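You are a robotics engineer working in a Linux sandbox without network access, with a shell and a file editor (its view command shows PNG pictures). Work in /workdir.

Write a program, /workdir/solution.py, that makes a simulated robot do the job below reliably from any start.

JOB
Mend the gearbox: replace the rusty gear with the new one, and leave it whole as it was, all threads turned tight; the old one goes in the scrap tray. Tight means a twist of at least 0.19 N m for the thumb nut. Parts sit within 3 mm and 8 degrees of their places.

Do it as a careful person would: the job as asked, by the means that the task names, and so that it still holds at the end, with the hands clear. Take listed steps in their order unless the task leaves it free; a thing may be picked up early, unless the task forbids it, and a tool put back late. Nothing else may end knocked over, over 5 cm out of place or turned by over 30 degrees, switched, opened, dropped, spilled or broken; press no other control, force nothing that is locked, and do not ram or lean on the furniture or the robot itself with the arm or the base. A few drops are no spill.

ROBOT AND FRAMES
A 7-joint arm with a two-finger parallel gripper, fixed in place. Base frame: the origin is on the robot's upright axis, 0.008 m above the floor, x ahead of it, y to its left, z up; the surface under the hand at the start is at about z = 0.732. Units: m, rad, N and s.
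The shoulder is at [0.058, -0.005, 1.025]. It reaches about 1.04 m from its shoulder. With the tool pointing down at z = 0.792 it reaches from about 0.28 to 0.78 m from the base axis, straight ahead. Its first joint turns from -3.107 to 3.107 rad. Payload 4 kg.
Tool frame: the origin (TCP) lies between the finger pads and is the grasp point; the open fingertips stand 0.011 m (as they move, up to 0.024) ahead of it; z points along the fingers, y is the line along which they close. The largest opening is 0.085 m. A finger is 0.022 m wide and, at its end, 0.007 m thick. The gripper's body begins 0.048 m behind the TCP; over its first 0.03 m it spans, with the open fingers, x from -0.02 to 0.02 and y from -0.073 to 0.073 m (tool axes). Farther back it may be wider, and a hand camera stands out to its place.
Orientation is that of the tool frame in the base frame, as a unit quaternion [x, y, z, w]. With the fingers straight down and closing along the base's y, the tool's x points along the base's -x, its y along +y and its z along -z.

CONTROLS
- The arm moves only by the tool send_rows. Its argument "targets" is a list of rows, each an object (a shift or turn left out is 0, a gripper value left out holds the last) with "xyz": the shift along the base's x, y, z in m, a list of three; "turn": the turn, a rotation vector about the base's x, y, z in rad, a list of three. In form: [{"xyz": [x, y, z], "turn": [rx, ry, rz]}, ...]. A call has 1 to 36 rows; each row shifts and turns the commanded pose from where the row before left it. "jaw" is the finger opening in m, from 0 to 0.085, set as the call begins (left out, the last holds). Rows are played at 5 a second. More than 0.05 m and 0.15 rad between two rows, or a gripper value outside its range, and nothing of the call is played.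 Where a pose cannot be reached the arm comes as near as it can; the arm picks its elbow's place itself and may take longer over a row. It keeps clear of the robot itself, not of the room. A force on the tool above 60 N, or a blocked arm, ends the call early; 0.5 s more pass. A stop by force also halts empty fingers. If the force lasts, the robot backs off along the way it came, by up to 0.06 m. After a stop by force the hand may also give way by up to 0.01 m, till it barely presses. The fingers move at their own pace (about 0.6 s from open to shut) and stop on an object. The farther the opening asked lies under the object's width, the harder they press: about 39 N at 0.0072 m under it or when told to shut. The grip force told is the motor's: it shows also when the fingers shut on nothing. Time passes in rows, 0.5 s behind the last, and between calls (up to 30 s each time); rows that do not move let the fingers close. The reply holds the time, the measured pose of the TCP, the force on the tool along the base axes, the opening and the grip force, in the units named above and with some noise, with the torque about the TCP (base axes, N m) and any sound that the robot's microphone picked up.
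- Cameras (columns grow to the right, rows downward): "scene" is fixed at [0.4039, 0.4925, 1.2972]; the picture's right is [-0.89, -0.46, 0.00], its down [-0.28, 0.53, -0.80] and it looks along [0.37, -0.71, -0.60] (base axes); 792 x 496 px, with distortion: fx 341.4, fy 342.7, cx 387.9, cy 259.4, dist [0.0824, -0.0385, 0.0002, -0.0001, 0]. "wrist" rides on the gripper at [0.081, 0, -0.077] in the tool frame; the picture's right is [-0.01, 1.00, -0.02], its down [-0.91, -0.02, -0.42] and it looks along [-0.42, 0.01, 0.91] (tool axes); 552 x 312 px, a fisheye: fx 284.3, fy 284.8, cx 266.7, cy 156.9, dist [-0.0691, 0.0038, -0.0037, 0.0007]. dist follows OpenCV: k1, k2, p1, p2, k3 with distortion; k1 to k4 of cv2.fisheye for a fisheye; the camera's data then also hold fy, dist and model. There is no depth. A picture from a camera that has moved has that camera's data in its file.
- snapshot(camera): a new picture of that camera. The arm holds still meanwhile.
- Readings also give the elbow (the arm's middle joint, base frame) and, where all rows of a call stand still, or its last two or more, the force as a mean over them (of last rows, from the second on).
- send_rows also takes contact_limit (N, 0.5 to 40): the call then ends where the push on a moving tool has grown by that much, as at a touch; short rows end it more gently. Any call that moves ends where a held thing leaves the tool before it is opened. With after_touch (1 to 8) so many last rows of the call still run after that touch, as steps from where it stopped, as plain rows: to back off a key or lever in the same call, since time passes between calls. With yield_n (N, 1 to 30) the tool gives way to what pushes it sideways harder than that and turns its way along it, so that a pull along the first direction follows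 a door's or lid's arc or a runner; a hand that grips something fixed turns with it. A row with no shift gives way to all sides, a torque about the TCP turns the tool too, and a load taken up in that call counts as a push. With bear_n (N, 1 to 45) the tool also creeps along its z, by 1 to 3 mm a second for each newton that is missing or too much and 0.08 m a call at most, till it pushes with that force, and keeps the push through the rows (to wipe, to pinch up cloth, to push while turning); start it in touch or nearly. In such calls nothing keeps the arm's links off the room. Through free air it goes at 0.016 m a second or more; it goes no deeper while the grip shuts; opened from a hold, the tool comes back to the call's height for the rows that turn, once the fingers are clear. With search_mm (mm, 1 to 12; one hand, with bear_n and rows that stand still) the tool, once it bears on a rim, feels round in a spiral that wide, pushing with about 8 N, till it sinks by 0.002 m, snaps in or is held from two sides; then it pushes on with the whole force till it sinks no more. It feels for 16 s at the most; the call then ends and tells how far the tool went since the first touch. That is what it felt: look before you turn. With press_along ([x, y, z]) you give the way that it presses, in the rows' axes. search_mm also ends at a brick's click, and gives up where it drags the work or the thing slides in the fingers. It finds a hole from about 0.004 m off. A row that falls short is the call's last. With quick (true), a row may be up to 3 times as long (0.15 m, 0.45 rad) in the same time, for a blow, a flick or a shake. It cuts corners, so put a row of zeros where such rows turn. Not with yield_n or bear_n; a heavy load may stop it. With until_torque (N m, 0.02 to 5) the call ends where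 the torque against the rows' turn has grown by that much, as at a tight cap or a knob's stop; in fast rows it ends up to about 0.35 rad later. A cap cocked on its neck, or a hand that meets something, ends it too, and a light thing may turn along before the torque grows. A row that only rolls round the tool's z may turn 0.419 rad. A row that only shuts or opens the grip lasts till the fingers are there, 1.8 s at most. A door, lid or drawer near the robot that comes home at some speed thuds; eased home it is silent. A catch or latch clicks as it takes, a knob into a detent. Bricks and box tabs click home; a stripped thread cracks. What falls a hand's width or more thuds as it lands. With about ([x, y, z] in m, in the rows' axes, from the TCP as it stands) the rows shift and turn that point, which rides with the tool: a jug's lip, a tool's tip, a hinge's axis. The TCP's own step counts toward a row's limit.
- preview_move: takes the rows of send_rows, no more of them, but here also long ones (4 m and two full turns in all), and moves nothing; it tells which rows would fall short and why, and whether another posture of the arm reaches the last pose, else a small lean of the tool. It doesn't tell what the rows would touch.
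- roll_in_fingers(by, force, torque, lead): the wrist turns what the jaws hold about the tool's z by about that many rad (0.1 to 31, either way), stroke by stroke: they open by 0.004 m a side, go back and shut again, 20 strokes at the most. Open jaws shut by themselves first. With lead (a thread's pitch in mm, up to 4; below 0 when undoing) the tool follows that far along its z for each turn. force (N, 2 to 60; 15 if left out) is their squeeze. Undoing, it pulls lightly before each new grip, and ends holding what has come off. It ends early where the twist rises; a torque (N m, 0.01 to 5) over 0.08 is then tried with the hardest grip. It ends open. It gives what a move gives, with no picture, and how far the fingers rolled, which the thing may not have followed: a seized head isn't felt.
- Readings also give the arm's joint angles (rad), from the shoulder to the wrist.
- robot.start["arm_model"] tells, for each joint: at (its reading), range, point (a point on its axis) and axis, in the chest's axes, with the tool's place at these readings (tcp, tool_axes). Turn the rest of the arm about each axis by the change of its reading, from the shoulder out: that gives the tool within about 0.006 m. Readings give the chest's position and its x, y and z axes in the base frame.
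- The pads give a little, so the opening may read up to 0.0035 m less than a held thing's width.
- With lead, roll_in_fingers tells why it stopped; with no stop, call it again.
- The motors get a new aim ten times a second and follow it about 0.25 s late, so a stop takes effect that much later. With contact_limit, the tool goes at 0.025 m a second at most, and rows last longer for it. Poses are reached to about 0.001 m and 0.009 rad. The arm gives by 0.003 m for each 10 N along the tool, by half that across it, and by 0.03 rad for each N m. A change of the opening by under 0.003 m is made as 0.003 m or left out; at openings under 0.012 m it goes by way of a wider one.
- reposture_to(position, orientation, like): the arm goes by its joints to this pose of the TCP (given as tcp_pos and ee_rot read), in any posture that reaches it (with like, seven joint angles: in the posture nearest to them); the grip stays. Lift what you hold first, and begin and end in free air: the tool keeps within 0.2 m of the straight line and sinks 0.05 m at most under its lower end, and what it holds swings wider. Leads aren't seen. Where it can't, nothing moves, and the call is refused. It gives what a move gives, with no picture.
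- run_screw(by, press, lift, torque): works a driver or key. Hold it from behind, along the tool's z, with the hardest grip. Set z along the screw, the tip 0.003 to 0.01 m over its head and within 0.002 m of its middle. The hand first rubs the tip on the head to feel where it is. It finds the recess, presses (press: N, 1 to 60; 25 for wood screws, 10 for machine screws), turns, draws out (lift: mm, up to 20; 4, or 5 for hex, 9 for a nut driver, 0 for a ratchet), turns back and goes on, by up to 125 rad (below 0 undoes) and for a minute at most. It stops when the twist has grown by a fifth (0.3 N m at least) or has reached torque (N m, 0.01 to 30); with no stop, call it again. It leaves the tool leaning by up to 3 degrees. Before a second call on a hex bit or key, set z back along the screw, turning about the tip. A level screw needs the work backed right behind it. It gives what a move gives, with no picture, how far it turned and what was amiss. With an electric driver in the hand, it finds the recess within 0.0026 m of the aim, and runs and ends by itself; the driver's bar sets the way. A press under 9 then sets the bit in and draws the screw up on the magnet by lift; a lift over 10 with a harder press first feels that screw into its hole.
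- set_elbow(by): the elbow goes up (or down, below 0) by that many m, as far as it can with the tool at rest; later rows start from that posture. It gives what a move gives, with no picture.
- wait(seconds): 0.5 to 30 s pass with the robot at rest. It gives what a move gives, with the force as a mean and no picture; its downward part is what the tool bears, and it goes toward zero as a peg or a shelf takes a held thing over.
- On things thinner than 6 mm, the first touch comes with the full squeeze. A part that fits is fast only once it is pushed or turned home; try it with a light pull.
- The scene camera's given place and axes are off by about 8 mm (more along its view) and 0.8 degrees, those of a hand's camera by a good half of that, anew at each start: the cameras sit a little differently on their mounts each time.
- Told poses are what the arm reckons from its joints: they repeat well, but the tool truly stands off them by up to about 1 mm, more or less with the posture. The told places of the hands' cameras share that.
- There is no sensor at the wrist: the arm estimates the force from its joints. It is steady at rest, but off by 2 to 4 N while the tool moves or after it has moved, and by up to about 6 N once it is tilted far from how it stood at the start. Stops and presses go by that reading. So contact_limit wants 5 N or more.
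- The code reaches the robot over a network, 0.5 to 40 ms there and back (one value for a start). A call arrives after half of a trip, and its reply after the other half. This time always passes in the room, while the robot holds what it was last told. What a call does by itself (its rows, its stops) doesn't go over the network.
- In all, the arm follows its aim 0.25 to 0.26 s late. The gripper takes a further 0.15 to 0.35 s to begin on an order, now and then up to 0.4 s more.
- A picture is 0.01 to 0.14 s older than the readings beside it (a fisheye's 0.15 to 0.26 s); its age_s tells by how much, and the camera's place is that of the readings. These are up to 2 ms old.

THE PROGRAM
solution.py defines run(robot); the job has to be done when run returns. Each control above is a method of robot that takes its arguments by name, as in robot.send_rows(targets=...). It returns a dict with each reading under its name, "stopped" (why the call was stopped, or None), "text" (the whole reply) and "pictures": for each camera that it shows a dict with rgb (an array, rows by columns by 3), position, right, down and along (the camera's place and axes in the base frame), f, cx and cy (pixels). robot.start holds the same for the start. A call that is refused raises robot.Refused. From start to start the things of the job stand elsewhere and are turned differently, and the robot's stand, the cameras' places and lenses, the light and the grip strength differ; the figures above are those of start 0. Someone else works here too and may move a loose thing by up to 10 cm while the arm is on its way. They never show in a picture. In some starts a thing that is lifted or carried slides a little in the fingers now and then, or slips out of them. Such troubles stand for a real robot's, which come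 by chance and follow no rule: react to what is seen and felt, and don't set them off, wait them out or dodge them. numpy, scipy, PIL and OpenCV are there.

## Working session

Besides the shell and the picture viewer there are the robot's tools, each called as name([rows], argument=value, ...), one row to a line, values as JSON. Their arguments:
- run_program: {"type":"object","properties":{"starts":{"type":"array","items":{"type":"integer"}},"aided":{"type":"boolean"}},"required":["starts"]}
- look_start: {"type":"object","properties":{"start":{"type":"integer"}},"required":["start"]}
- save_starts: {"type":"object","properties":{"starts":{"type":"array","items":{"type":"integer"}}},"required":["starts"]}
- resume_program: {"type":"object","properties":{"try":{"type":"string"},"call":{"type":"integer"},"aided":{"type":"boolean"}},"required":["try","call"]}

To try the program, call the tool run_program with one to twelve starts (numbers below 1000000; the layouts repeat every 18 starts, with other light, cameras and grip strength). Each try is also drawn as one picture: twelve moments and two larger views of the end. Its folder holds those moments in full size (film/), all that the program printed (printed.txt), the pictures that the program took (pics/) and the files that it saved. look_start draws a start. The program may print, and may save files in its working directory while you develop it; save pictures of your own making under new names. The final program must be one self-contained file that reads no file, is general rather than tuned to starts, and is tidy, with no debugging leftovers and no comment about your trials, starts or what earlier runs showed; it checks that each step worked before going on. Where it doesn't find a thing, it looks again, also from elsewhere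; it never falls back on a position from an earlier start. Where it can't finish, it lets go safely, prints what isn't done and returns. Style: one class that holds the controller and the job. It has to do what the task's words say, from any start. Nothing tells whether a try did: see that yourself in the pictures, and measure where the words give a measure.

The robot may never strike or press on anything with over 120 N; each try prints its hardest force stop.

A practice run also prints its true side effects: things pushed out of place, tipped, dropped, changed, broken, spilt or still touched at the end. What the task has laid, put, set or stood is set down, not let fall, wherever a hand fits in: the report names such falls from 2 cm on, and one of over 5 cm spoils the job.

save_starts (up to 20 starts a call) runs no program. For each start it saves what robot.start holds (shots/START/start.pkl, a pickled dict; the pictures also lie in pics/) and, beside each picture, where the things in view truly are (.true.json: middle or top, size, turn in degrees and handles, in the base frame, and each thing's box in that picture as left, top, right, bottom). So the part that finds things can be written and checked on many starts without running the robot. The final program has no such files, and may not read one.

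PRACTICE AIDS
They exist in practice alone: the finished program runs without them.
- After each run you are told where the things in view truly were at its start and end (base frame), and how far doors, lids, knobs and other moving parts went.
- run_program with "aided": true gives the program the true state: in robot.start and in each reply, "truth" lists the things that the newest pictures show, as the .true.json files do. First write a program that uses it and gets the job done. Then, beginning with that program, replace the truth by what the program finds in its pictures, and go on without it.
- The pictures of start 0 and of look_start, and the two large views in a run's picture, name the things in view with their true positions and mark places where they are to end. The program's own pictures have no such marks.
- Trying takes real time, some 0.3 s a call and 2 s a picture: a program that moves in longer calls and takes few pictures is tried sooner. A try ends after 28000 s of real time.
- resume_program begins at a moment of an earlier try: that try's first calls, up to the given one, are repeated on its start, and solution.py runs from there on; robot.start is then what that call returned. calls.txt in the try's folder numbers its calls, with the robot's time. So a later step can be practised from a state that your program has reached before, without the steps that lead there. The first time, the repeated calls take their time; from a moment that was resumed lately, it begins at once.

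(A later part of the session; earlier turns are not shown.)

```bash
cd /workdir; ls; ls dev runs | tail -80; wc -l src/*.py; cat dev/build.sh
```

```text
__pycache__
dev
pics
runs
shots
solution.py
src
start0
022_start4
022_start8
022_start9
023_start10
024_start10
025_start10
026_start13
026_start14
026_start15
026_start16
026_start2
026_start3
026_start5
026_start7
027_start15
027_start18
027_start19
027_start20
027_start21
027_start22
027_start23
027_start24
027_start25
027_start26
027_start27
027_start28
028_start18
029_start18
030_start24
031_start29
031_start30
031_start31
031_start32
031_start33
031_start34
031_start35
031_start36
031_start37
031_start38
031_start39
031_start40
032_start39
033_start41
033_start42
033_start43
033_start44
033_start45
033_start46
033_start47
033_start48
033_start49
033_start50
033_start51
033_start52
034_start53
034_start54
034_start55
034_start56
034_start57
034_start58
034_start59
034_start60
034_start61
034_start62
034_start63
034_start64
035_start61
036_start65
036_start66
036_start67
036_start68
036_start69
036_start70
036_start71
036_start72
036_start73
036_start74
036_start75
036_start76
037_start73
  896 src/job.py
  590 src/vision.py
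 1486 total
#!/bin/bash
# usage: build.sh final | build.sh dev [main-snippet-file]
cd /workdir
cat src/vision.py src/job.py > solution.py
if [ "$1" != final ]; then
  echo "
TRACE = 'find_case sight locate see_held reach_for pick park scrap insert is_seated unscrew nut_height screw_down take_off put_on held_square hunt bush_clings draw_off_shaft check_shaft grip_on discard_old_gear follow_case lift unfold'.split()
def MAIN(m): m.mend()" >> solution.py
  [ -n "$2" ] && cat "$2" >> solution.py
  cat dev/tail.py >> solution.py
fi
python3 -m py_compile solution.py && python3 -m pyflakes solution.py 2>/dev/null | head
```

```bash
cd /workdir; cat src/vision.py
```

```text
"""Mends the gearbox: nuts, cover and rod off, rusty gear to the scrap tray, new gear in, all back on.

Everything is found with the wrist camera, by fitting outline models of the parts to edges in its pictures.
Poses are 4 x 4 matrices. A part's frame has z up and its origin at the part's foot. The hand's frame lies at
the TCP, with z pointing back along the fingers and the camera on its -x side.
"""
import itertools
import math
import re
from types import SimpleNamespace as Record

import cv2
import numpy as np
from scipy.spatial.transform import Rotation

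MM = 0.001
UP = np.array([0.0, 0.0, 1.0])


# ---------------------------------------------------------------------------------------------------- poses

def frame(at=(0, 0, 0), yaw=0.0, lean=0.0):
    pose = np.eye(4)
    pose[:3, :3] = Rotation.from_euler('ZY', [yaw, lean]).as_matrix()
    pose[:3, 3] = at
    return pose


def nudge(step):
    """The pose for a shift and a rotation vector, given as six numbers."""
    pose = frame(step[:3])
    pose[:3, :3] = Rotation.from_rotvec(step[3:]).as_matrix()
    return pose


def offset(start, end):
    """The six numbers that nudge one pose into another."""
    pose = np.linalg.inv(start) @ end
    return np.r_[pose[:3, 3], Rotation.from_matrix(pose[:3, :3]).as_rotvec()]


def raised(pose, by):
    return frame(by * UP) @ pose


def turned(pose, pivot, turn):
    """A pose turned about a point by a rotation vector."""
    return nudge(np.r_[pivot, turn]) @ frame(-pivot) @ pose


def placed(pose, points):
    return points @ pose[:3, :3].T + pose[:3, 3]


def placed_each(poses, points):
    return points @ poses[:, :3, :3].transpose(0, 2, 1) + poses[:, None, :3, 3]


def in_batches(function, poses):
    return np.concatenate([function(poses[first:first + 2000]) for first in range(0, len(poses), 2000)])


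def yaw_of(pose):
    return math.atan2(-pose[0, 1], pose[1, 1])


def tilt_of(pose):
    return math.acos(np.clip(pose[2, 2], -1, 1))


def wrap(angle):
    return (angle + math.pi) % (2 * math.pi) - math.pi


def apart(a, b):
    """The horizontal distance between two poses."""
    return math.hypot(*(a[:2, 3] - b[:2, 3]))


# ---------------------------------------------------------------------------------------------------- models

def arc(x, radii, height, middle, half):
    """Level points at the radii from (x, 0), up to an angle to either side of a middle one."""
    return [(x + radius * math.cos(angle), radius * math.sin(angle), height)
            for radius in radii for angle in middle + np.linspace(-half, half, 5)]


def disc(x, y, radius, low, high, edges='t', hole=False):
    """An upright cylinder, in mm. Its edges: top (t), top with dark beyond (d), the same but chamfered (c), top from
    afar (f), bottom (b), bottom from underneath only (u) and bottom except from underneath (s)."""
    angles = np.linspace(0, 2 * math.pi, max(16, round(3.5 * radius)), endpoint=False)
    out = np.c_[np.cos(angles), np.sin(angles)]
    return Record(rim=([x, y] + radius * out) * MM, out=out, low=low * MM, high=high * MM, edges=edges, hole=hole,
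                  covers=lambda p: np.hypot(p[..., 0] - x * MM, p[..., 1] - y * MM) < radius * MM)


def box(x0, x1, y0, y1, low, high, edges='t', hole=False):
    """An upright box, in mm."""
    corners = np.array([[x0, y0], [x1, y0], [x1, y1], [x0, y1]], float)
    rim, out = [], []
    for a, b in zip(corners, np.roll(corners, -1, axis=0)):
        length = np.linalg.norm(b - a)
        along, margin = (b - a) / length, min(4, length / 4)
        for s in np.linspace(margin, length - margin, max(2, round(length / 3.5))):
            rim.append(a + s * along)
            out.append([along[1], -along[0]])
    middle, half = corners.mean(axis=0) * MM, np.ptp(corners, axis=0) / 2 * MM
    return Record(rim=np.array(rim) * MM, out=np.array(out), low=low * MM, high=high * MM, edges=edges, hole=hole,
                  covers=lambda p: (abs(p[..., 0] - middle[0]) < half[0]) & (abs(p[..., 1] - middle[1]) < half[1]))


def teeth(count, radius, high):
    """A gear's teeth, in mm, which show as dark radial lines (l)."""
    angles = (np.arange(count) + 0.5) * 2 * math.pi / count
    radial = np.c_[np.cos(angles), np.sin(angles)]
    return Record(rim=radius * radial * MM, out=radial[:, ::-1] * [-1, 1], low=high * MM, high=high * MM, edges='l',
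                  hole=False, covers=lambda p: False)


def model(solids, base=None, lift=0.0, **facts):
    """A part made of solids (a hole cuts those listed before it), maybe standing at lift on a base part."""
    def fills(points):
        local = points - lift * UP
        filled = np.zeros(points.shape[:-1], bool)
        for s in solids:
            here = s.covers(local) & (local[..., 2] > s.low) & (local[..., 2] <= s.high)
            filled = filled & ~here if s.hole else filled | here
        return filled | base.fills(points) if base else filled

    def summit(points):
        height = np.full(points.shape[:-1], -1.0)
        for s in solids:
            height = np.where(s.covers(points), s.low if s.hole else np.maximum(height, s.high), height)
        return height

    rows = [base.outline] if base else []
    for s in solids:
        for edge in s.edges:
            each = np.ones(len(s.rim))
            rows.append(np.c_[s.rim, each * (lift + (s.low if edge in 'bus' else s.high)), -s.out if s.hole else s.out,
                              0 * each, each * ord(edge), each * (s.high - s.low)])
    outline = np.vstack(rows)
    points, out, facing = outline[:, :3], outline[:, 3:6], np.where(np.isin(outline[:, 6:7], list(b'bus')), -UP, UP)
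    bare = (fills(points - 0.2 * MM * (out + facing)) & ~fills(points + 0.6 * MM * out - 0.2 * MM * facing)
            & ~fills(points + 0.4 * MM * (facing - out))) | (outline[:, 6] == ord('l'))
    outline, points, out, facing, kind = outline[bare], points[bare], out[bare], facing[bare], outline[bare, 6]
    hull = np.array([(*point, height) for s in solids if not s.hole for point in s.rim for height in (s.low, s.high)])
    return Record(fills=fills, summit=summit, hull=hull, outline=outline, points=points, out=out, facing=facing,
                  along=np.cross(facing, out), core=points - 1.4 * MM * (out + facing), wall=outline[:, 7],
                  top=facing[:, 2] > 0, line=kind == ord('l'), rough=kind == ord('f'), chamfer=kind == ord('c'),
                  dark=np.isin(kind, list(b'dc')), under=kind == ord('u'), side=kind == ord('s'),
                  **{'tint': None, 'turns': [0.0], 'lean': 1.05, **facts})


def pinch(x, z, back, width, opening, across=None):
    """A way to grip a part, in mm: about a point, with the TCP so far back, on a round face or along a direction."""
    return Record(at=np.array([x, 0, z]) * MM, tcp=np.array([x, 0, z + back]) * MM, back=back * MM, width=width * MM,
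                  opening=opening * MM, across=across)


def purple(lab):
    return np.clip((np.minimum(lab[..., 1], lab[..., 1] - 1.5 * lab[..., 2] - 6) - 4) / 10, 0, 1)


def red(lab):
    return np.clip((lab[..., 1] - 0.35 * abs(lab[..., 2] - 15) - 0.2 * lab[..., 0] - 8) / 10, 0, 1)


def grey(lab):
    return np.clip(1.5 - np.hypot(lab[..., 1], lab[..., 2]) / 12, 0, 1) * np.clip((60 - lab[..., 0]) / 30, 0, 1)


TOOTH = math.radians(12)
STUDS = ((-40, -50), (40, 50))
COVER_SOLIDS = [box(-79, 69, -40, 40, 0, 3.2, 'tb'), disc(5, 0, 16.8, 3, 16), disc(5, 0, 4.6, 16, 19),
                disc(-57, 0, 12, 3, 8.3, ''), disc(-57, 0, 7.2, -1, 8.3, hole=True),
                *[disc(x, y, 11, 0, 3.2, 'tb') for x, y in STUDS],
                *[disc(x, y, 3.5, -1, 3.2, hole=True) for x, y in STUDS]]

# tint: the colour of the face at that height; turns: the yaws to try in a search; room: the free radius that the
# part needs on the table; lean: how far the hand can lean back, camera up, as it sets the part down; pinches: the
# first is for fitting the part, the others for when it has fallen awkwardly.
OPEN_CASE = model([box(-100, 100, -65, 65, 0, 8, 'tb'), box(-79, 69, -39.7, 39.7, 8, 42.5),
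                   box(-75.2, 65.2, -36.3, 36.3, 10, 42.5, hole=True), disc(-57, 0, 5.9, 10, 58.6),
                   disc(-57, 0, 12, 10, 27, ''), disc(-20, 0, 4, 10, 39, ''), box(22, 108, -8, 8, 16, 27, ''),
                   *[disc(x, y, 10.5, 8, 42.3) for x, y in STUDS], *[disc(x, y, 2.5, 42, 60.7) for x, y in STUDS]])
SHUT_CASE = model(COVER_SOLIDS, OPEN_CASE, 42.5 * MM, tint=purple, face=45.7 * MM, turns=np.radians(range(0, 360, 4)))
COVER = model(COVER_SOLIDS, tint=purple, face=3.2 * MM, turns=np.radians(range(0, 360, 3)), room=0.1,
              pinches=[pinch(5, 11, 19.5, 33.2, 48)])
NUT = model([disc(0, 0, 7, 0, 6, 's'), disc(0, 0, 13, 6, 15, 'tb'), disc(0, 0, 3.2, 0, 15, 'db', hole=True)],
            room=0.055, pinches=[pinch(0, 10.5, 16.5, 25.4, 36)])
ROD = model([disc(0, 0, 20, 0, 8, 'tb'), box(15, 42, -4.5, 4.5, 0, 8), disc(46, 0, 8.6, 0, 8, 'tb'),
             disc(0, 0, 16, -1, 8, hole=True), disc(46, 0, 4.7, -1, 8, hole=True)],
            turns=np.radians(range(0, 360, 4)), room=0.075,
            pinches=[pinch(0, 4, 21, 39.6, 44), pinch(0, 4, 21, 39.6, 52), pinch(46, 4, 22, 17, 27),
                     pinch(0, 4, 24, 8, 26, UP), pinch(17.3, 4, 13, 74.5, 84, np.array([1.0, 0, 0]))])
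GEAR = model([disc(0, 0, 25.5, 0, 7, 'f'), disc(0, 0, 24, 0, 8, ''), disc(0, 0, 24, -0.5, 0, 'u'), teeth(30, 26.7, 4.5),
              disc(6, 0, 14.7, 8, 16.9, 'c'), disc(6, 0, 13.7, 8, 17.9, ''),
              disc(0, 0, 6.7, -0.5, 17.9, 'du', hole=True)],
             tint=grey, face=7 * MM, turns=np.radians(range(0, 360, 15)), room=0.06, lean=1.25,
             pinches=[pinch(6, 13.5, 20, 30.1, 38), pinch(0, 4, 18, 53, 66)])
RUSTY_GEAR = model([disc(0, 0, 25.5, 0, 7, 'f'), disc(0, 0, 24, 0, 8), disc(0, 0, 24, -0.5, 0, 'u'),
                    disc(6, 0, 15, 8, 17.9), disc(0, 0, 6.45, -0.5, 17.9, 'tu', hole=True)],
                   turns=GEAR.turns, room=GEAR.room, pinches=GEAR.pinches)
WASHER = model([disc(0, 0, 15, 0, 3, 'tb'), disc(0, 0, 4.4, 0, 3, hole=True)], room=0.055,
               pinches=[pinch(0, 2, 22, 29.8, 38)])
BUSH = model([disc(0, 0, 6.4, 0, 20, 'tb'), disc(0, 0, 4.4, 0, 20, 'tb', hole=True)], room=0.05,
             pinches=[pinch(0, 10, 20, 12.4, 24)])
TRAY = model([box(-54.8, 54.8, -54.8, 54.8, 0, 25, 'tb'), box(-52, 52, -52, 52, 3, 25, '', hole=True)], tint=red,
             face=3 * MM, turns=np.radians(range(0, 90, 4)))


def fingertip(opening):
    """How far the fingertips stand ahead of the TCP."""
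    return np.interp(opening / MM, [8, 26, 36, 56, 70, 85], [25, 24.4, 23.6, 20.5, 17, 11.5]) * MM


# ---------------------------------------------------------------------------------------------------- pictures

def make_view(picture, hand, opening):
    """A wrist picture with the told poses of the camera and the hand."""
    eye = frame(picture['position'])
    eye[:3, :3] = Rotation.from_matrix(np.array([picture[k] for k in ('right', 'down', 'along')]).T).as_matrix()
    rgb = np.asarray(picture['rgb'], np.float32) / 255
    lab = cv2.cvtColor(rgb, cv2.COLOR_RGB2Lab)
    return Record(rgb=rgb, lab=lab, eye=eye, hand=hand, opening=opening, dist=np.array(picture['dist']),
                  focal=np.array([picture['f'], picture['fy']]), centre=np.array([picture['cx'], picture['cy']]))


def project(view, mount, points):
    """Fisheye pixels of points. The mount takes the camera's told pose to its true one."""
    eye = view.eye @ mount
    local = (points - eye[:3, 3]) @ eye[:3, :3]
    radial = np.maximum(np.hypot(local[..., 0], local[..., 1]), 1e-9)
    angle = np.arctan2(radial, local[..., 2])
    bent = np.where(angle < 1.3, angle * np.polyval([*view.dist[::-1], 1], angle ** 2), 10)
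    return view.centre + view.focal * (bent / radial)[..., None] * local[..., :2]


def sample(image, pixels, how=cv2.INTER_LINEAR):
    pixels = pixels.astype(np.float32)
    return cv2.remap(image, pixels[..., 0], pixels[..., 1], how)


def clear_pixels(view, mount):
    """1 where the picture shows the room, 0 at its rim and on the fingers."""
    mask = np.zeros(view.lab.shape[:2], np.float32)
    cv2.circle(mask, tuple(view.centre.round().astype(int).tolist()), 275, 1, -1)
    mask[:3] = mask[-3:] = mask[:, :3] = mask[:, -3:] = 0
    half, tip = view.opening / 2 / MM, -fingertip(view.opening) / MM
    for side in (-1, 1):
        for depth, inner, outer, low, high in ((12, -0.5, 9, -1, 38), (12, 6, 16, 12, 45), (19, 8, 55, 40, 60)):
            corners = itertools.product((-depth, depth), (side * (half + inner), side * (half + outer)),
                                        (tip + low, tip + high))
            pixels = project(view, mount, placed(view.hand, np.array(list(corners)) * MM))
            cv2.fillConvexPoly(mask, cv2.convexHull(pixels.round().astype(np.int32)), 0)
    return mask


def grain(lab, blur):
    """Edge direction at each pixel, as a vector of twice its angle that is shorter for faint edges."""
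    lab = lab * np.float32([1, 1.5, 1.5])
    gx, gy = cv2.Sobel(lab, -1, 1, 0, scale=1 / 8), cv2.Sobel(lab, -1, 0, 1, scale=1 / 8)
    xx, yy, xy = (gx * gx).sum(-1), (gy * gy).sum(-1), (gx * gy).sum(-1)
    return cv2.GaussianBlur(np.dstack([xx - yy, 2 * xy]) / (xx + yy + 6)[..., None], (0, 0), blur)


def curved(lab):
    """0 where the pixels lie on long straight edges, else 1."""
    field, pixels = grain(lab, 2.0), np.dstack(np.meshgrid(*map(np.arange, lab.shape[1::-1])))
    angle, strength = np.arctan2(field[..., 1], field[..., 0]) / 2, (field ** 2).sum(-1) + 1e-4
    along = np.dstack([-np.sin(angle), np.cos(angle)])
    runs_on = [np.min([(sample(field, pixels + sign * far * along) * field).sum(-1) for far in (12, 24, 36)], axis=0)
               for sign in (-1, 1)]
    return np.clip(1.5 - 2.5 * np.max(runs_on, axis=0) / strength, 0, 1)


def likeness(view, colours):
    """From 0 to 1, how much commoner each pixel's hue is among the colours than in the picture."""
    def hues(rgb):
        log = np.log(rgb + 0.03)
        return ((log[..., ::2] - log[..., 1:2]) * 25 + 50).clip(0, 99).astype(int) @ [100, 1]

    def shares(bins, blur):
        return cv2.GaussianBlur(np.bincount(bins.ravel(), minlength=10000).reshape(100, 100) / bins.size, (0, 0), blur)

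    pixels = hues(cv2.GaussianBlur(view.rgb, (0, 0), 0.8))
    own, common = shares(hues(colours), 2.5).ravel()[pixels], shares(pixels, 0.8).ravel()[pixels]
    return (own / (own + common)).astype(np.float32)


def brassy(view, mount, pose, points, plain):
    """The share of some points that look like brass, dull or glaring, beside plain ones; all in mm from the pose."""
    colours, reference = (sample(view.lab, project(view, mount, placed(pose, np.array(p) * MM))[None])[0]
                          for p in (points, plain))
    lighter, _, yellower = (colours - np.median(reference, axis=0)).T
    return ((lighter > 15) | (yellower > np.where(lighter > -8, 6, 12))).mean()


def doubled(direction):
    x, y = direction[..., 0], direction[..., 1]
< truncated lines 302-330 >
... best_yaw = np.full(grid.shape[:2], -1.0), np.zeros(grid.shape[:2])
    for yaw in part.turns if turns is None else turns:
        score, turn = 0, frame(yaw=yaw)
        for level, field in zip(levels, fields):
            kernel = np.zeros((*window.shape[:2], 2), np.float32)
            x, y = (placed(turn, part.points[level])[:, :2] / cell).round().astype(int).T + middle
            np.add.at(kernel, (y, x), doubled(placed(turn, part.out[level])) / (heights >= 0).sum())
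            score = score + sum(cv2.filter2D(field[..., k], -1, kernel[..., k]) for k in (0, 1))
        if part.tint:
            face = part.fills(placed(turn.T, window) + (part.face - 0.2 * MM) * UP).astype(np.float32)
            fringe = cv2.dilate(face, np.ones((3, 3)), iterations=round(0.012 / cell)) - face
            score = score + 0.5 * cv2.filter2D(tint, -1, face / face.sum() - fringe / fringe.sum())
        best_yaw[score > best] = yaw
        best = np.maximum(best, score)
    best[abs(grid - centre).max(-1) > span] = -1
    found = []
    while len(found) < count and best.max() > 0:
        peak = np.unravel_index(best.argmax(), best.shape)
        found.append(frame(grid[peak], best_yaw[peak]))
        best[np.linalg.norm(grid - grid[peak], axis=-1) < 0.015] = -1
    return found


def visible(part, view, mount, pose, others):
    """Which points of a part's outline a picture shows as edges of their own."""
    points, eye = placed(pose, part.points), (view.eye @ mount)[:3, 3]
    out, facing = part.out @ pose[:3, :3].T, part.facing @ pose[:3, :3].T
    distance = np.linalg.norm(eye - points, axis=1)
    rays = (eye - points) / distance[:, None]
    wall = (out * rays).sum(1) * part.wall / distance * view.focal[0]
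    face = (facing * rays).sum(1)
    shown = np.where(face > 0, (wall < 0.3) | (wall > 4) | part.dark, (wall > 0.3) & ~part.under)
    shown &= ~part.rough & ~(part.side & (face > 0.6))
    shown &= sample(clear_pixels(view, mount), project(view, mount, points)[None])[0] > 0.99
    steps = np.r_[0.8, np.arange(2, 12, 1.5), np.arange(12, 100, 2.5)][:, None] * MM
    sight = (points + 0.3 * MM * (out + facing))[:, None] + rays[:, None] * steps
    for body, where in [(part, pose), *others]:
        shown &= ~body.fills(placed(np.linalg.inv(where), sight)).any(1)
    return shown


def image_normals(part, view, mount, pose, shown):
    pixels = project(view, mount, placed(pose, part.points[shown]))
    along = project(view, mount, placed(pose, part.points[shown] + 0.1 * MM * part.along[shown])) - pixels
    along /= np.linalg.norm(along, axis=-1, keepdims=True) + 1e-12
    return pixels, along[:, ::-1] * [-1, 1]


def match(part, view, mount, pose, shown, reach):
    """Finds, within reach pixels across each shown outline point, the edge that belongs to it."""
    pixels, normals = image_normals(part, view, mount, pose, shown)
    across = np.arange(-reach - 2.5, reach + 2.6, 0.5)
    stride = np.where(part.line[shown], 1.1 * MM * view.focal[0] / np.linalg.norm((view.eye - pose)[:3, 3]), 1)
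    line = pixels[:, None] + across[:, None] * (stride[:, None] * normals)[:, None]
    profile = sum(sample(view.lab, line + k * normals[:, None, ::-1] * [1, -1], cv2.INTER_CUBIC) for k in (-1, 0, 1))
    change = (profile[:, 6:-2] - profile[:, 2:-6]) * [1, 1.5, 1.5] / 6
    slope = np.linalg.norm(change, axis=-1) * ~(part.dark[shown, None] & (change[..., 0] > 0))
    trough = np.maximum(profile[:, 8:, 0] + profile[:, :-8, 0] - 2 * profile[:, 4:-4, 0], 0) / 8
    signal = np.where(part.line[shown, None], trough, slope)
    before, here, after, across = signal[:, :-2], signal[:, 1:-1], signal[:, 2:], across[5:-5]
    peak = (here >= before) & (here > after)
    merit = peak * np.minimum(here, 8 + 0.2 * here) * np.exp(-0.5 * (across / reach) ** 2)
    pick = np.arange(len(pixels)), merit.argmax(1)
    curve = np.minimum(before[pick] - 2 * here[pick] + after[pick], -1e-6)
    strength = np.where(merit[pick] > 0, here[pick], 0)
    miss = np.where(strength > 0, across[pick[1]] + 0.25 * (before[pick] - after[pick]) / curve, 0)
    chamfer = part.chamfer[shown] & (strength > 2)
    if chamfer.sum() > 12:
        miss[chamfer] -= np.linalg.lstsq(np.c_[normals, np.ones(len(miss))][chamfer], miss[chamfer], rcond=0.2)[0][2]
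    return Record(view=view, points=part.points[shown], pixels=pixels + (miss * stride)[:, None] * normals,
                  normals=normals, weights=np.clip(strength / 6, 0, 1) / np.hypot(1, 4 * miss / reach),
                  hits=(strength > 2) & (abs(miss) < 1))


def solve(matches, anchor, spread, pose, mount, mount_spread=None):
    """One least-squares step for a pose, known to the spread about the anchor, and maybe for the mount."""
    def unpack(x):
        return anchor @ nudge(x[:6]), mount if mount_spread is None else nudge(x[6:])

    def misses(x):
        where, camera = unpack(x)
        return np.concatenate([((project(m.view, camera, placed(where, m.points)) - m.pixels) * m.normals).sum(1)
                               * m.weights for m in matches] + [x / spreads])

    x, spreads = offset(anchor, pose), np.array(spread, float)
    if mount_spread is not None:
        x, spreads = np.r_[x, offset(np.eye(4), mount)], np.r_[spreads, mount_spread]
    now = misses(x)
    slopes = np.array([misses(x + 1e-6 * unit) - now for unit in np.eye(len(x))]).T / 1e-6
    return unpack(x - np.linalg.lstsq(slopes, now, rcond=None)[0])


def fit(part, views, mount, anchor, spread, others=(), reaches=(6, 5, 4, 3, 3, 3, 2, 2), mount_spread=None, least=0.0):
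    """Refines a pose on the pictures' edges. Its quality is the share of the shown outline that lies on edges, where
    at least so much of the outline counts as shown."""
    pose, hits = anchor, np.zeros(0)
    for k, reach in enumerate(reaches):
        if k % 3 == 0:
            shown = [visible(part, view, mount, pose, others) & ~(part.line & (reach > 3)) for view in views]
        matches = [match(part, view, mount, pose, s, reach) for view, s in zip(views, shown) if s.any()]
        if not matches:
            break
        pose, mount = solve(matches, anchor, spread, pose, mount, mount_spread)
        hits = np.concatenate([m.hits for m in matches])
    expected = max(len(hits), 30, len(views) * least * len(part.points))
    return Record(pose=pose, mount=mount, quality=hits.sum() / expected)


def agreement(part, views, mount, poses, blur):
    """For each of many poses, how well the part's outline agrees with the pictures' edges."""
    some = np.flatnonzero(~part.line)[::max(1, round(len(part.points) / 50))]
    points, along, scores = part.points[some], part.along[some], 0

    def score(batch):
        rays = (view.eye[:3, 3] - batch[:, None, :3, 3]) @ batch[:, :3, :3] - points
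        shown = ((rays * part.out[some]).sum(-1) > 0) & ~part.under[some] | ((rays[..., 2] > 0) == part.top[some])
        pixels, ahead = (project(view, mount, placed_each(batch, p)) for p in (points, points + 0.1 * MM * along))
        return -((sample(field, pixels) * doubled(ahead - pixels)).sum(-1) * shown).sum(1)

    for view in views:
        mask = clear_pixels(view, mount) * (1 if part is COVER else curved(view.lab))
        field = grain(view.lab, blur) * mask[..., None]
        scores = scores + in_batches(score, poses)
    return scores


def coloured(part, views, mount, poses):
    """For each of many poses, from 0 to 1, how far the part lies on pixels that are like it."""
    core, shares = part.core[::len(part.core) // 16], 0

    def share(batch):
        return sample(like_and_seen, project(view, mount, placed_each(batch, core))).mean(1)

    for view in views:
        clear = clear_pixels(view, mount)
        like_and_seen = np.dstack([view.like * clear, clear])
        shares = shares + in_batches(share, poses)
    return shares[:, 0] / np.maximum(shares[:, 1], len(views) / 2)


def spread(level, height, tilt, yaw):
    """How well a pose is known beforehand, from mm and degrees."""
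    return np.r_[np.array([level, level, height]) * MM, np.radians([tilt, tilt, yaw])]


def best_of(fits):
    return max(fits, key=lambda f: f.quality, default=Record(pose=np.eye(4), quality=0))


def resting(part, views, mount, guess, others, table):
    """The pose of a loose part near a guess: upright, unless it clearly leans."""
    if tilt_of(guess) > 0.35:
        return fit(part, views, mount, guess, spread(1.5, 1.5, 3, 3), others)
    upright, shifts, height = frame(guess[:3, 3], yaw_of(guess)), [np.zeros(3)], 0.7
    if part is GEAR and len(views) > 1:     # it may lie on its board, which takes two pictures to tell
        ray = (views[0].eye @ mount)[:3, 3] - placed(upright, part.pinches[0].at)
        shifts, height = [ray / ray[2] * (table + foot * MM - guess[2, 3]) for foot in (0, 5, 10)], 2
    flat = best_of(fit(part, views, mount, frame(shift) @ upright @ frame(yaw=turn), spread(3, height, 0.05, 10),
                       others) for shift in shifts for turn in (0, -TOOTH, TOOTH)[:len(part.turns)])
    if part is TRAY or not 0.2 < flat.quality < 0.9:
        return flat
    top = placed(flat.pose, part.points[:, 2].max() * UP)
    leans = [turned(flat.pose, top, 0.17 * np.array([math.cos(a), math.sin(a), 0])) for a in np.arange(6) * math.pi / 3]
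    fits = (fit(part, views, mount, pose, spread(3, 4, 5, 10), others) for pose in [guess, *leans])
    leaning = best_of(f for f in fits if has_room(part, f.pose, others, table - MM))
    return leaning if leaning.quality > flat.quality + 0.08 and tilt_of(leaning.pose) > 0.06 else flat


def relief(bodies, centre):
    """A function that tells the height of the table, or of the bodies on it, under points near a centre."""
    cell = 1.5 * MM
    grid = level_grid(centre, 0.3, cell)
    heights = np.max([grid[..., 2]] + [pose[2, 3] + body.summit(placed(np.linalg.inv(pose), grid))
                                       for body, pose in bodies], axis=0)

    def ground(points):
        cells = ((points - grid[0, 0]) / cell).round().astype(int).clip(0, len(grid) - 1)
        return heights[cells[..., 1], cells[..., 0]]
    return ground


def has_room(part, pose, others, table):
    """Whether a part could be at a pose without sinking into the table or other bodies."""
    core = placed(pose, part.core)
    sunk = [core[:, 2] < table - MM] + [body.fills(placed(np.linalg.inv(where), core)) for body, where in others]
    return np.any(sunk, axis=0).mean() < 0.15


def tumbled(part, views, mount, guess, ground):
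    """Likely poses of a part that fell about a guess and may lie any way up, by a random search that narrows."""
    random, middle, back = np.random.default_rng(0), frame(part.pinches[0].at), frame(-part.pinches[0].at)
    poses, core = (guess @ middle)[None], part.core[::3] - middle[:3, 3]

    def support(batch):
        points = placed_each(batch, core)
        heights = ground(points)
        lowest = np.arange(len(batch)), (heights - points[..., 2]).argmax(1)
        return np.c_[heights[lowest], heights[lowest] - points[lowest][:, 2] + MM]

    for count, shift, turn, blur, keep in ((150000, 0.1, 2.0, 2.5, 400), (60000, 0.006, 1.0, 1.8, 100),
                                           (30000, 0.003, 0.4, 1.2, 30), (15000, 0.0015, 0.15, 1.0, 12)):
        poses = poses[np.arange(count) % len(poses)]
        steps = random.normal(size=(2, count, 3)) * random.uniform(0.05, 1, (2, count, 1))
        poses[:, :3, 3] += shift * steps[0] * [1, 1, min(1, 0.02 / shift)]
        poses[:, :3, :3] = Rotation.from_rotvec(turn * steps[1]).as_matrix() @ poses[:, :3, :3]
        under, sunk = in_batches(support, poses).T
        poses[:, 2, 3] += np.where((random.random(count) < 0.6) | (sunk > 0) & (shift > 0.01), sunk, 0)
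        steady = np.exp((under - poses[:, 2, 3]) / 0.1)
        merit = steady * coloured(part, views, mount, poses @ back).clip(0, 0.8) ** 2
        likely = np.argsort(-merit)[:min(count // 2, 40000)]
        merit = merit[likely] * agreement(part, views, mount, poses[likely] @ back, blur)
        poses = poses[likely[np.argsort(-merit)[:count // 10]]]
        kinds = np.c_[poses[:, :2, 3] / 0.012, poses[:, :3, 2] / 0.7, poses[:, :3, 0] * (len(part.turns) > 1)].round()
        poses = poses[np.sort(np.unique(kinds, axis=0, return_index=True)[1])[:keep]]
    return poses @ back


MOUNT_SPREAD = np.r_[[4 * MM] * 3, [0.005] * 3]


def calibrate(views, guess):
    """The shut case's pose and the camera's mount, from pictures taken all round the hand's axis."""
    def settle(view, about, heights, flips):
        turns = [yaw_of(about) + flip + math.radians(d) for flip in flips for d in range(-6, 7, 2)]
        fits = [fit(SHUT_CASE, [view], np.eye(4), start, spread(10, 10, 1, 5)) for height in heights
                for start in sweep(SHUT_CASE, [view], np.eye(4), about[:3, 3] + height * UP, 0.04, 0.002, turns)]
        return best_of(fits)

    first = settle(views[0], guess, np.arange(-0.032, 0.033, 0.008), (0, math.pi))
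    alone = [settle(view, first.pose, (-0.003, 0.003), (0,)) for view in views]
    best = max(alone, key=lambda f: f.quality)
    pose = anchor = frame(best.pose[:3, 3], yaw_of(best.pose))
    mount, loose = np.eye(4), spread(20, 10, 0.01, 10)
    matches = [match(SHUT_CASE, view, mount, f.pose, visible(SHUT_CASE, view, mount, f.pose, ()), 2)
               for view, f in zip(views, alone) if f.quality > 0.8 * best.quality > 0]
    for _ in range(3 if matches else 0):
        pose, mount = solve(matches, anchor, loose, pose, mount, MOUNT_SPREAD)
    return fit(SHUT_CASE, views, mount, pose, loose, mount_spread=MOUNT_SPREAD)


def bare_table(views, mount, centre, span, cell):
    """A level grid about the case, and where on it the pictures show the table's own colour, unbroken."""
    grid = level_grid(centre, span, cell)
    ring = abs(np.linalg.norm(grid - centre, axis=-1) - 0.17) < 0.05
    total, weights = 0, 1e-9
    for view in views:
        pixels = project(view, mount, grid)
        seen = cv2.erode(sample(clear_pixels(view, mount), pixels), np.ones((3, 3))) > 0.99
        if (seen & ring).sum() < 0.15 * ring.sum():
            continue
        colour = np.log(sample(cv2.GaussianBlur(view.rgb, (0, 0), 2), pixels) + 0.03)
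        light = colour.mean(-1, keepdims=True)
        colour = np.dstack([(colour - light) / 0.13, light / 0.6])
        odd = np.linalg.norm(colour - np.median(colour[seen & ring], axis=0), axis=-1)
        odd += np.hypot(*np.gradient(light[..., 0])) / 0.15
        ray = view.eye[:3, 3] - grid
        weight = seen * (ray[..., 2] / (ray ** 2).sum(-1)) ** 4
        total, weights = total + weight * np.minimum(odd, 3), weights + weight
    bare = ((total / weights < 1.3) & (weights > 1e-6)).astype(np.uint8)
    labels = cv2.connectedComponents(cv2.morphologyEx(bare, cv2.MORPH_OPEN, np.ones((3, 3))), connectivity=4)[1]
    return grid, np.isin(labels, np.nonzero(np.bincount(labels[ring]) > 0.1 * ring.sum())[0]) & (labels > 0)
```

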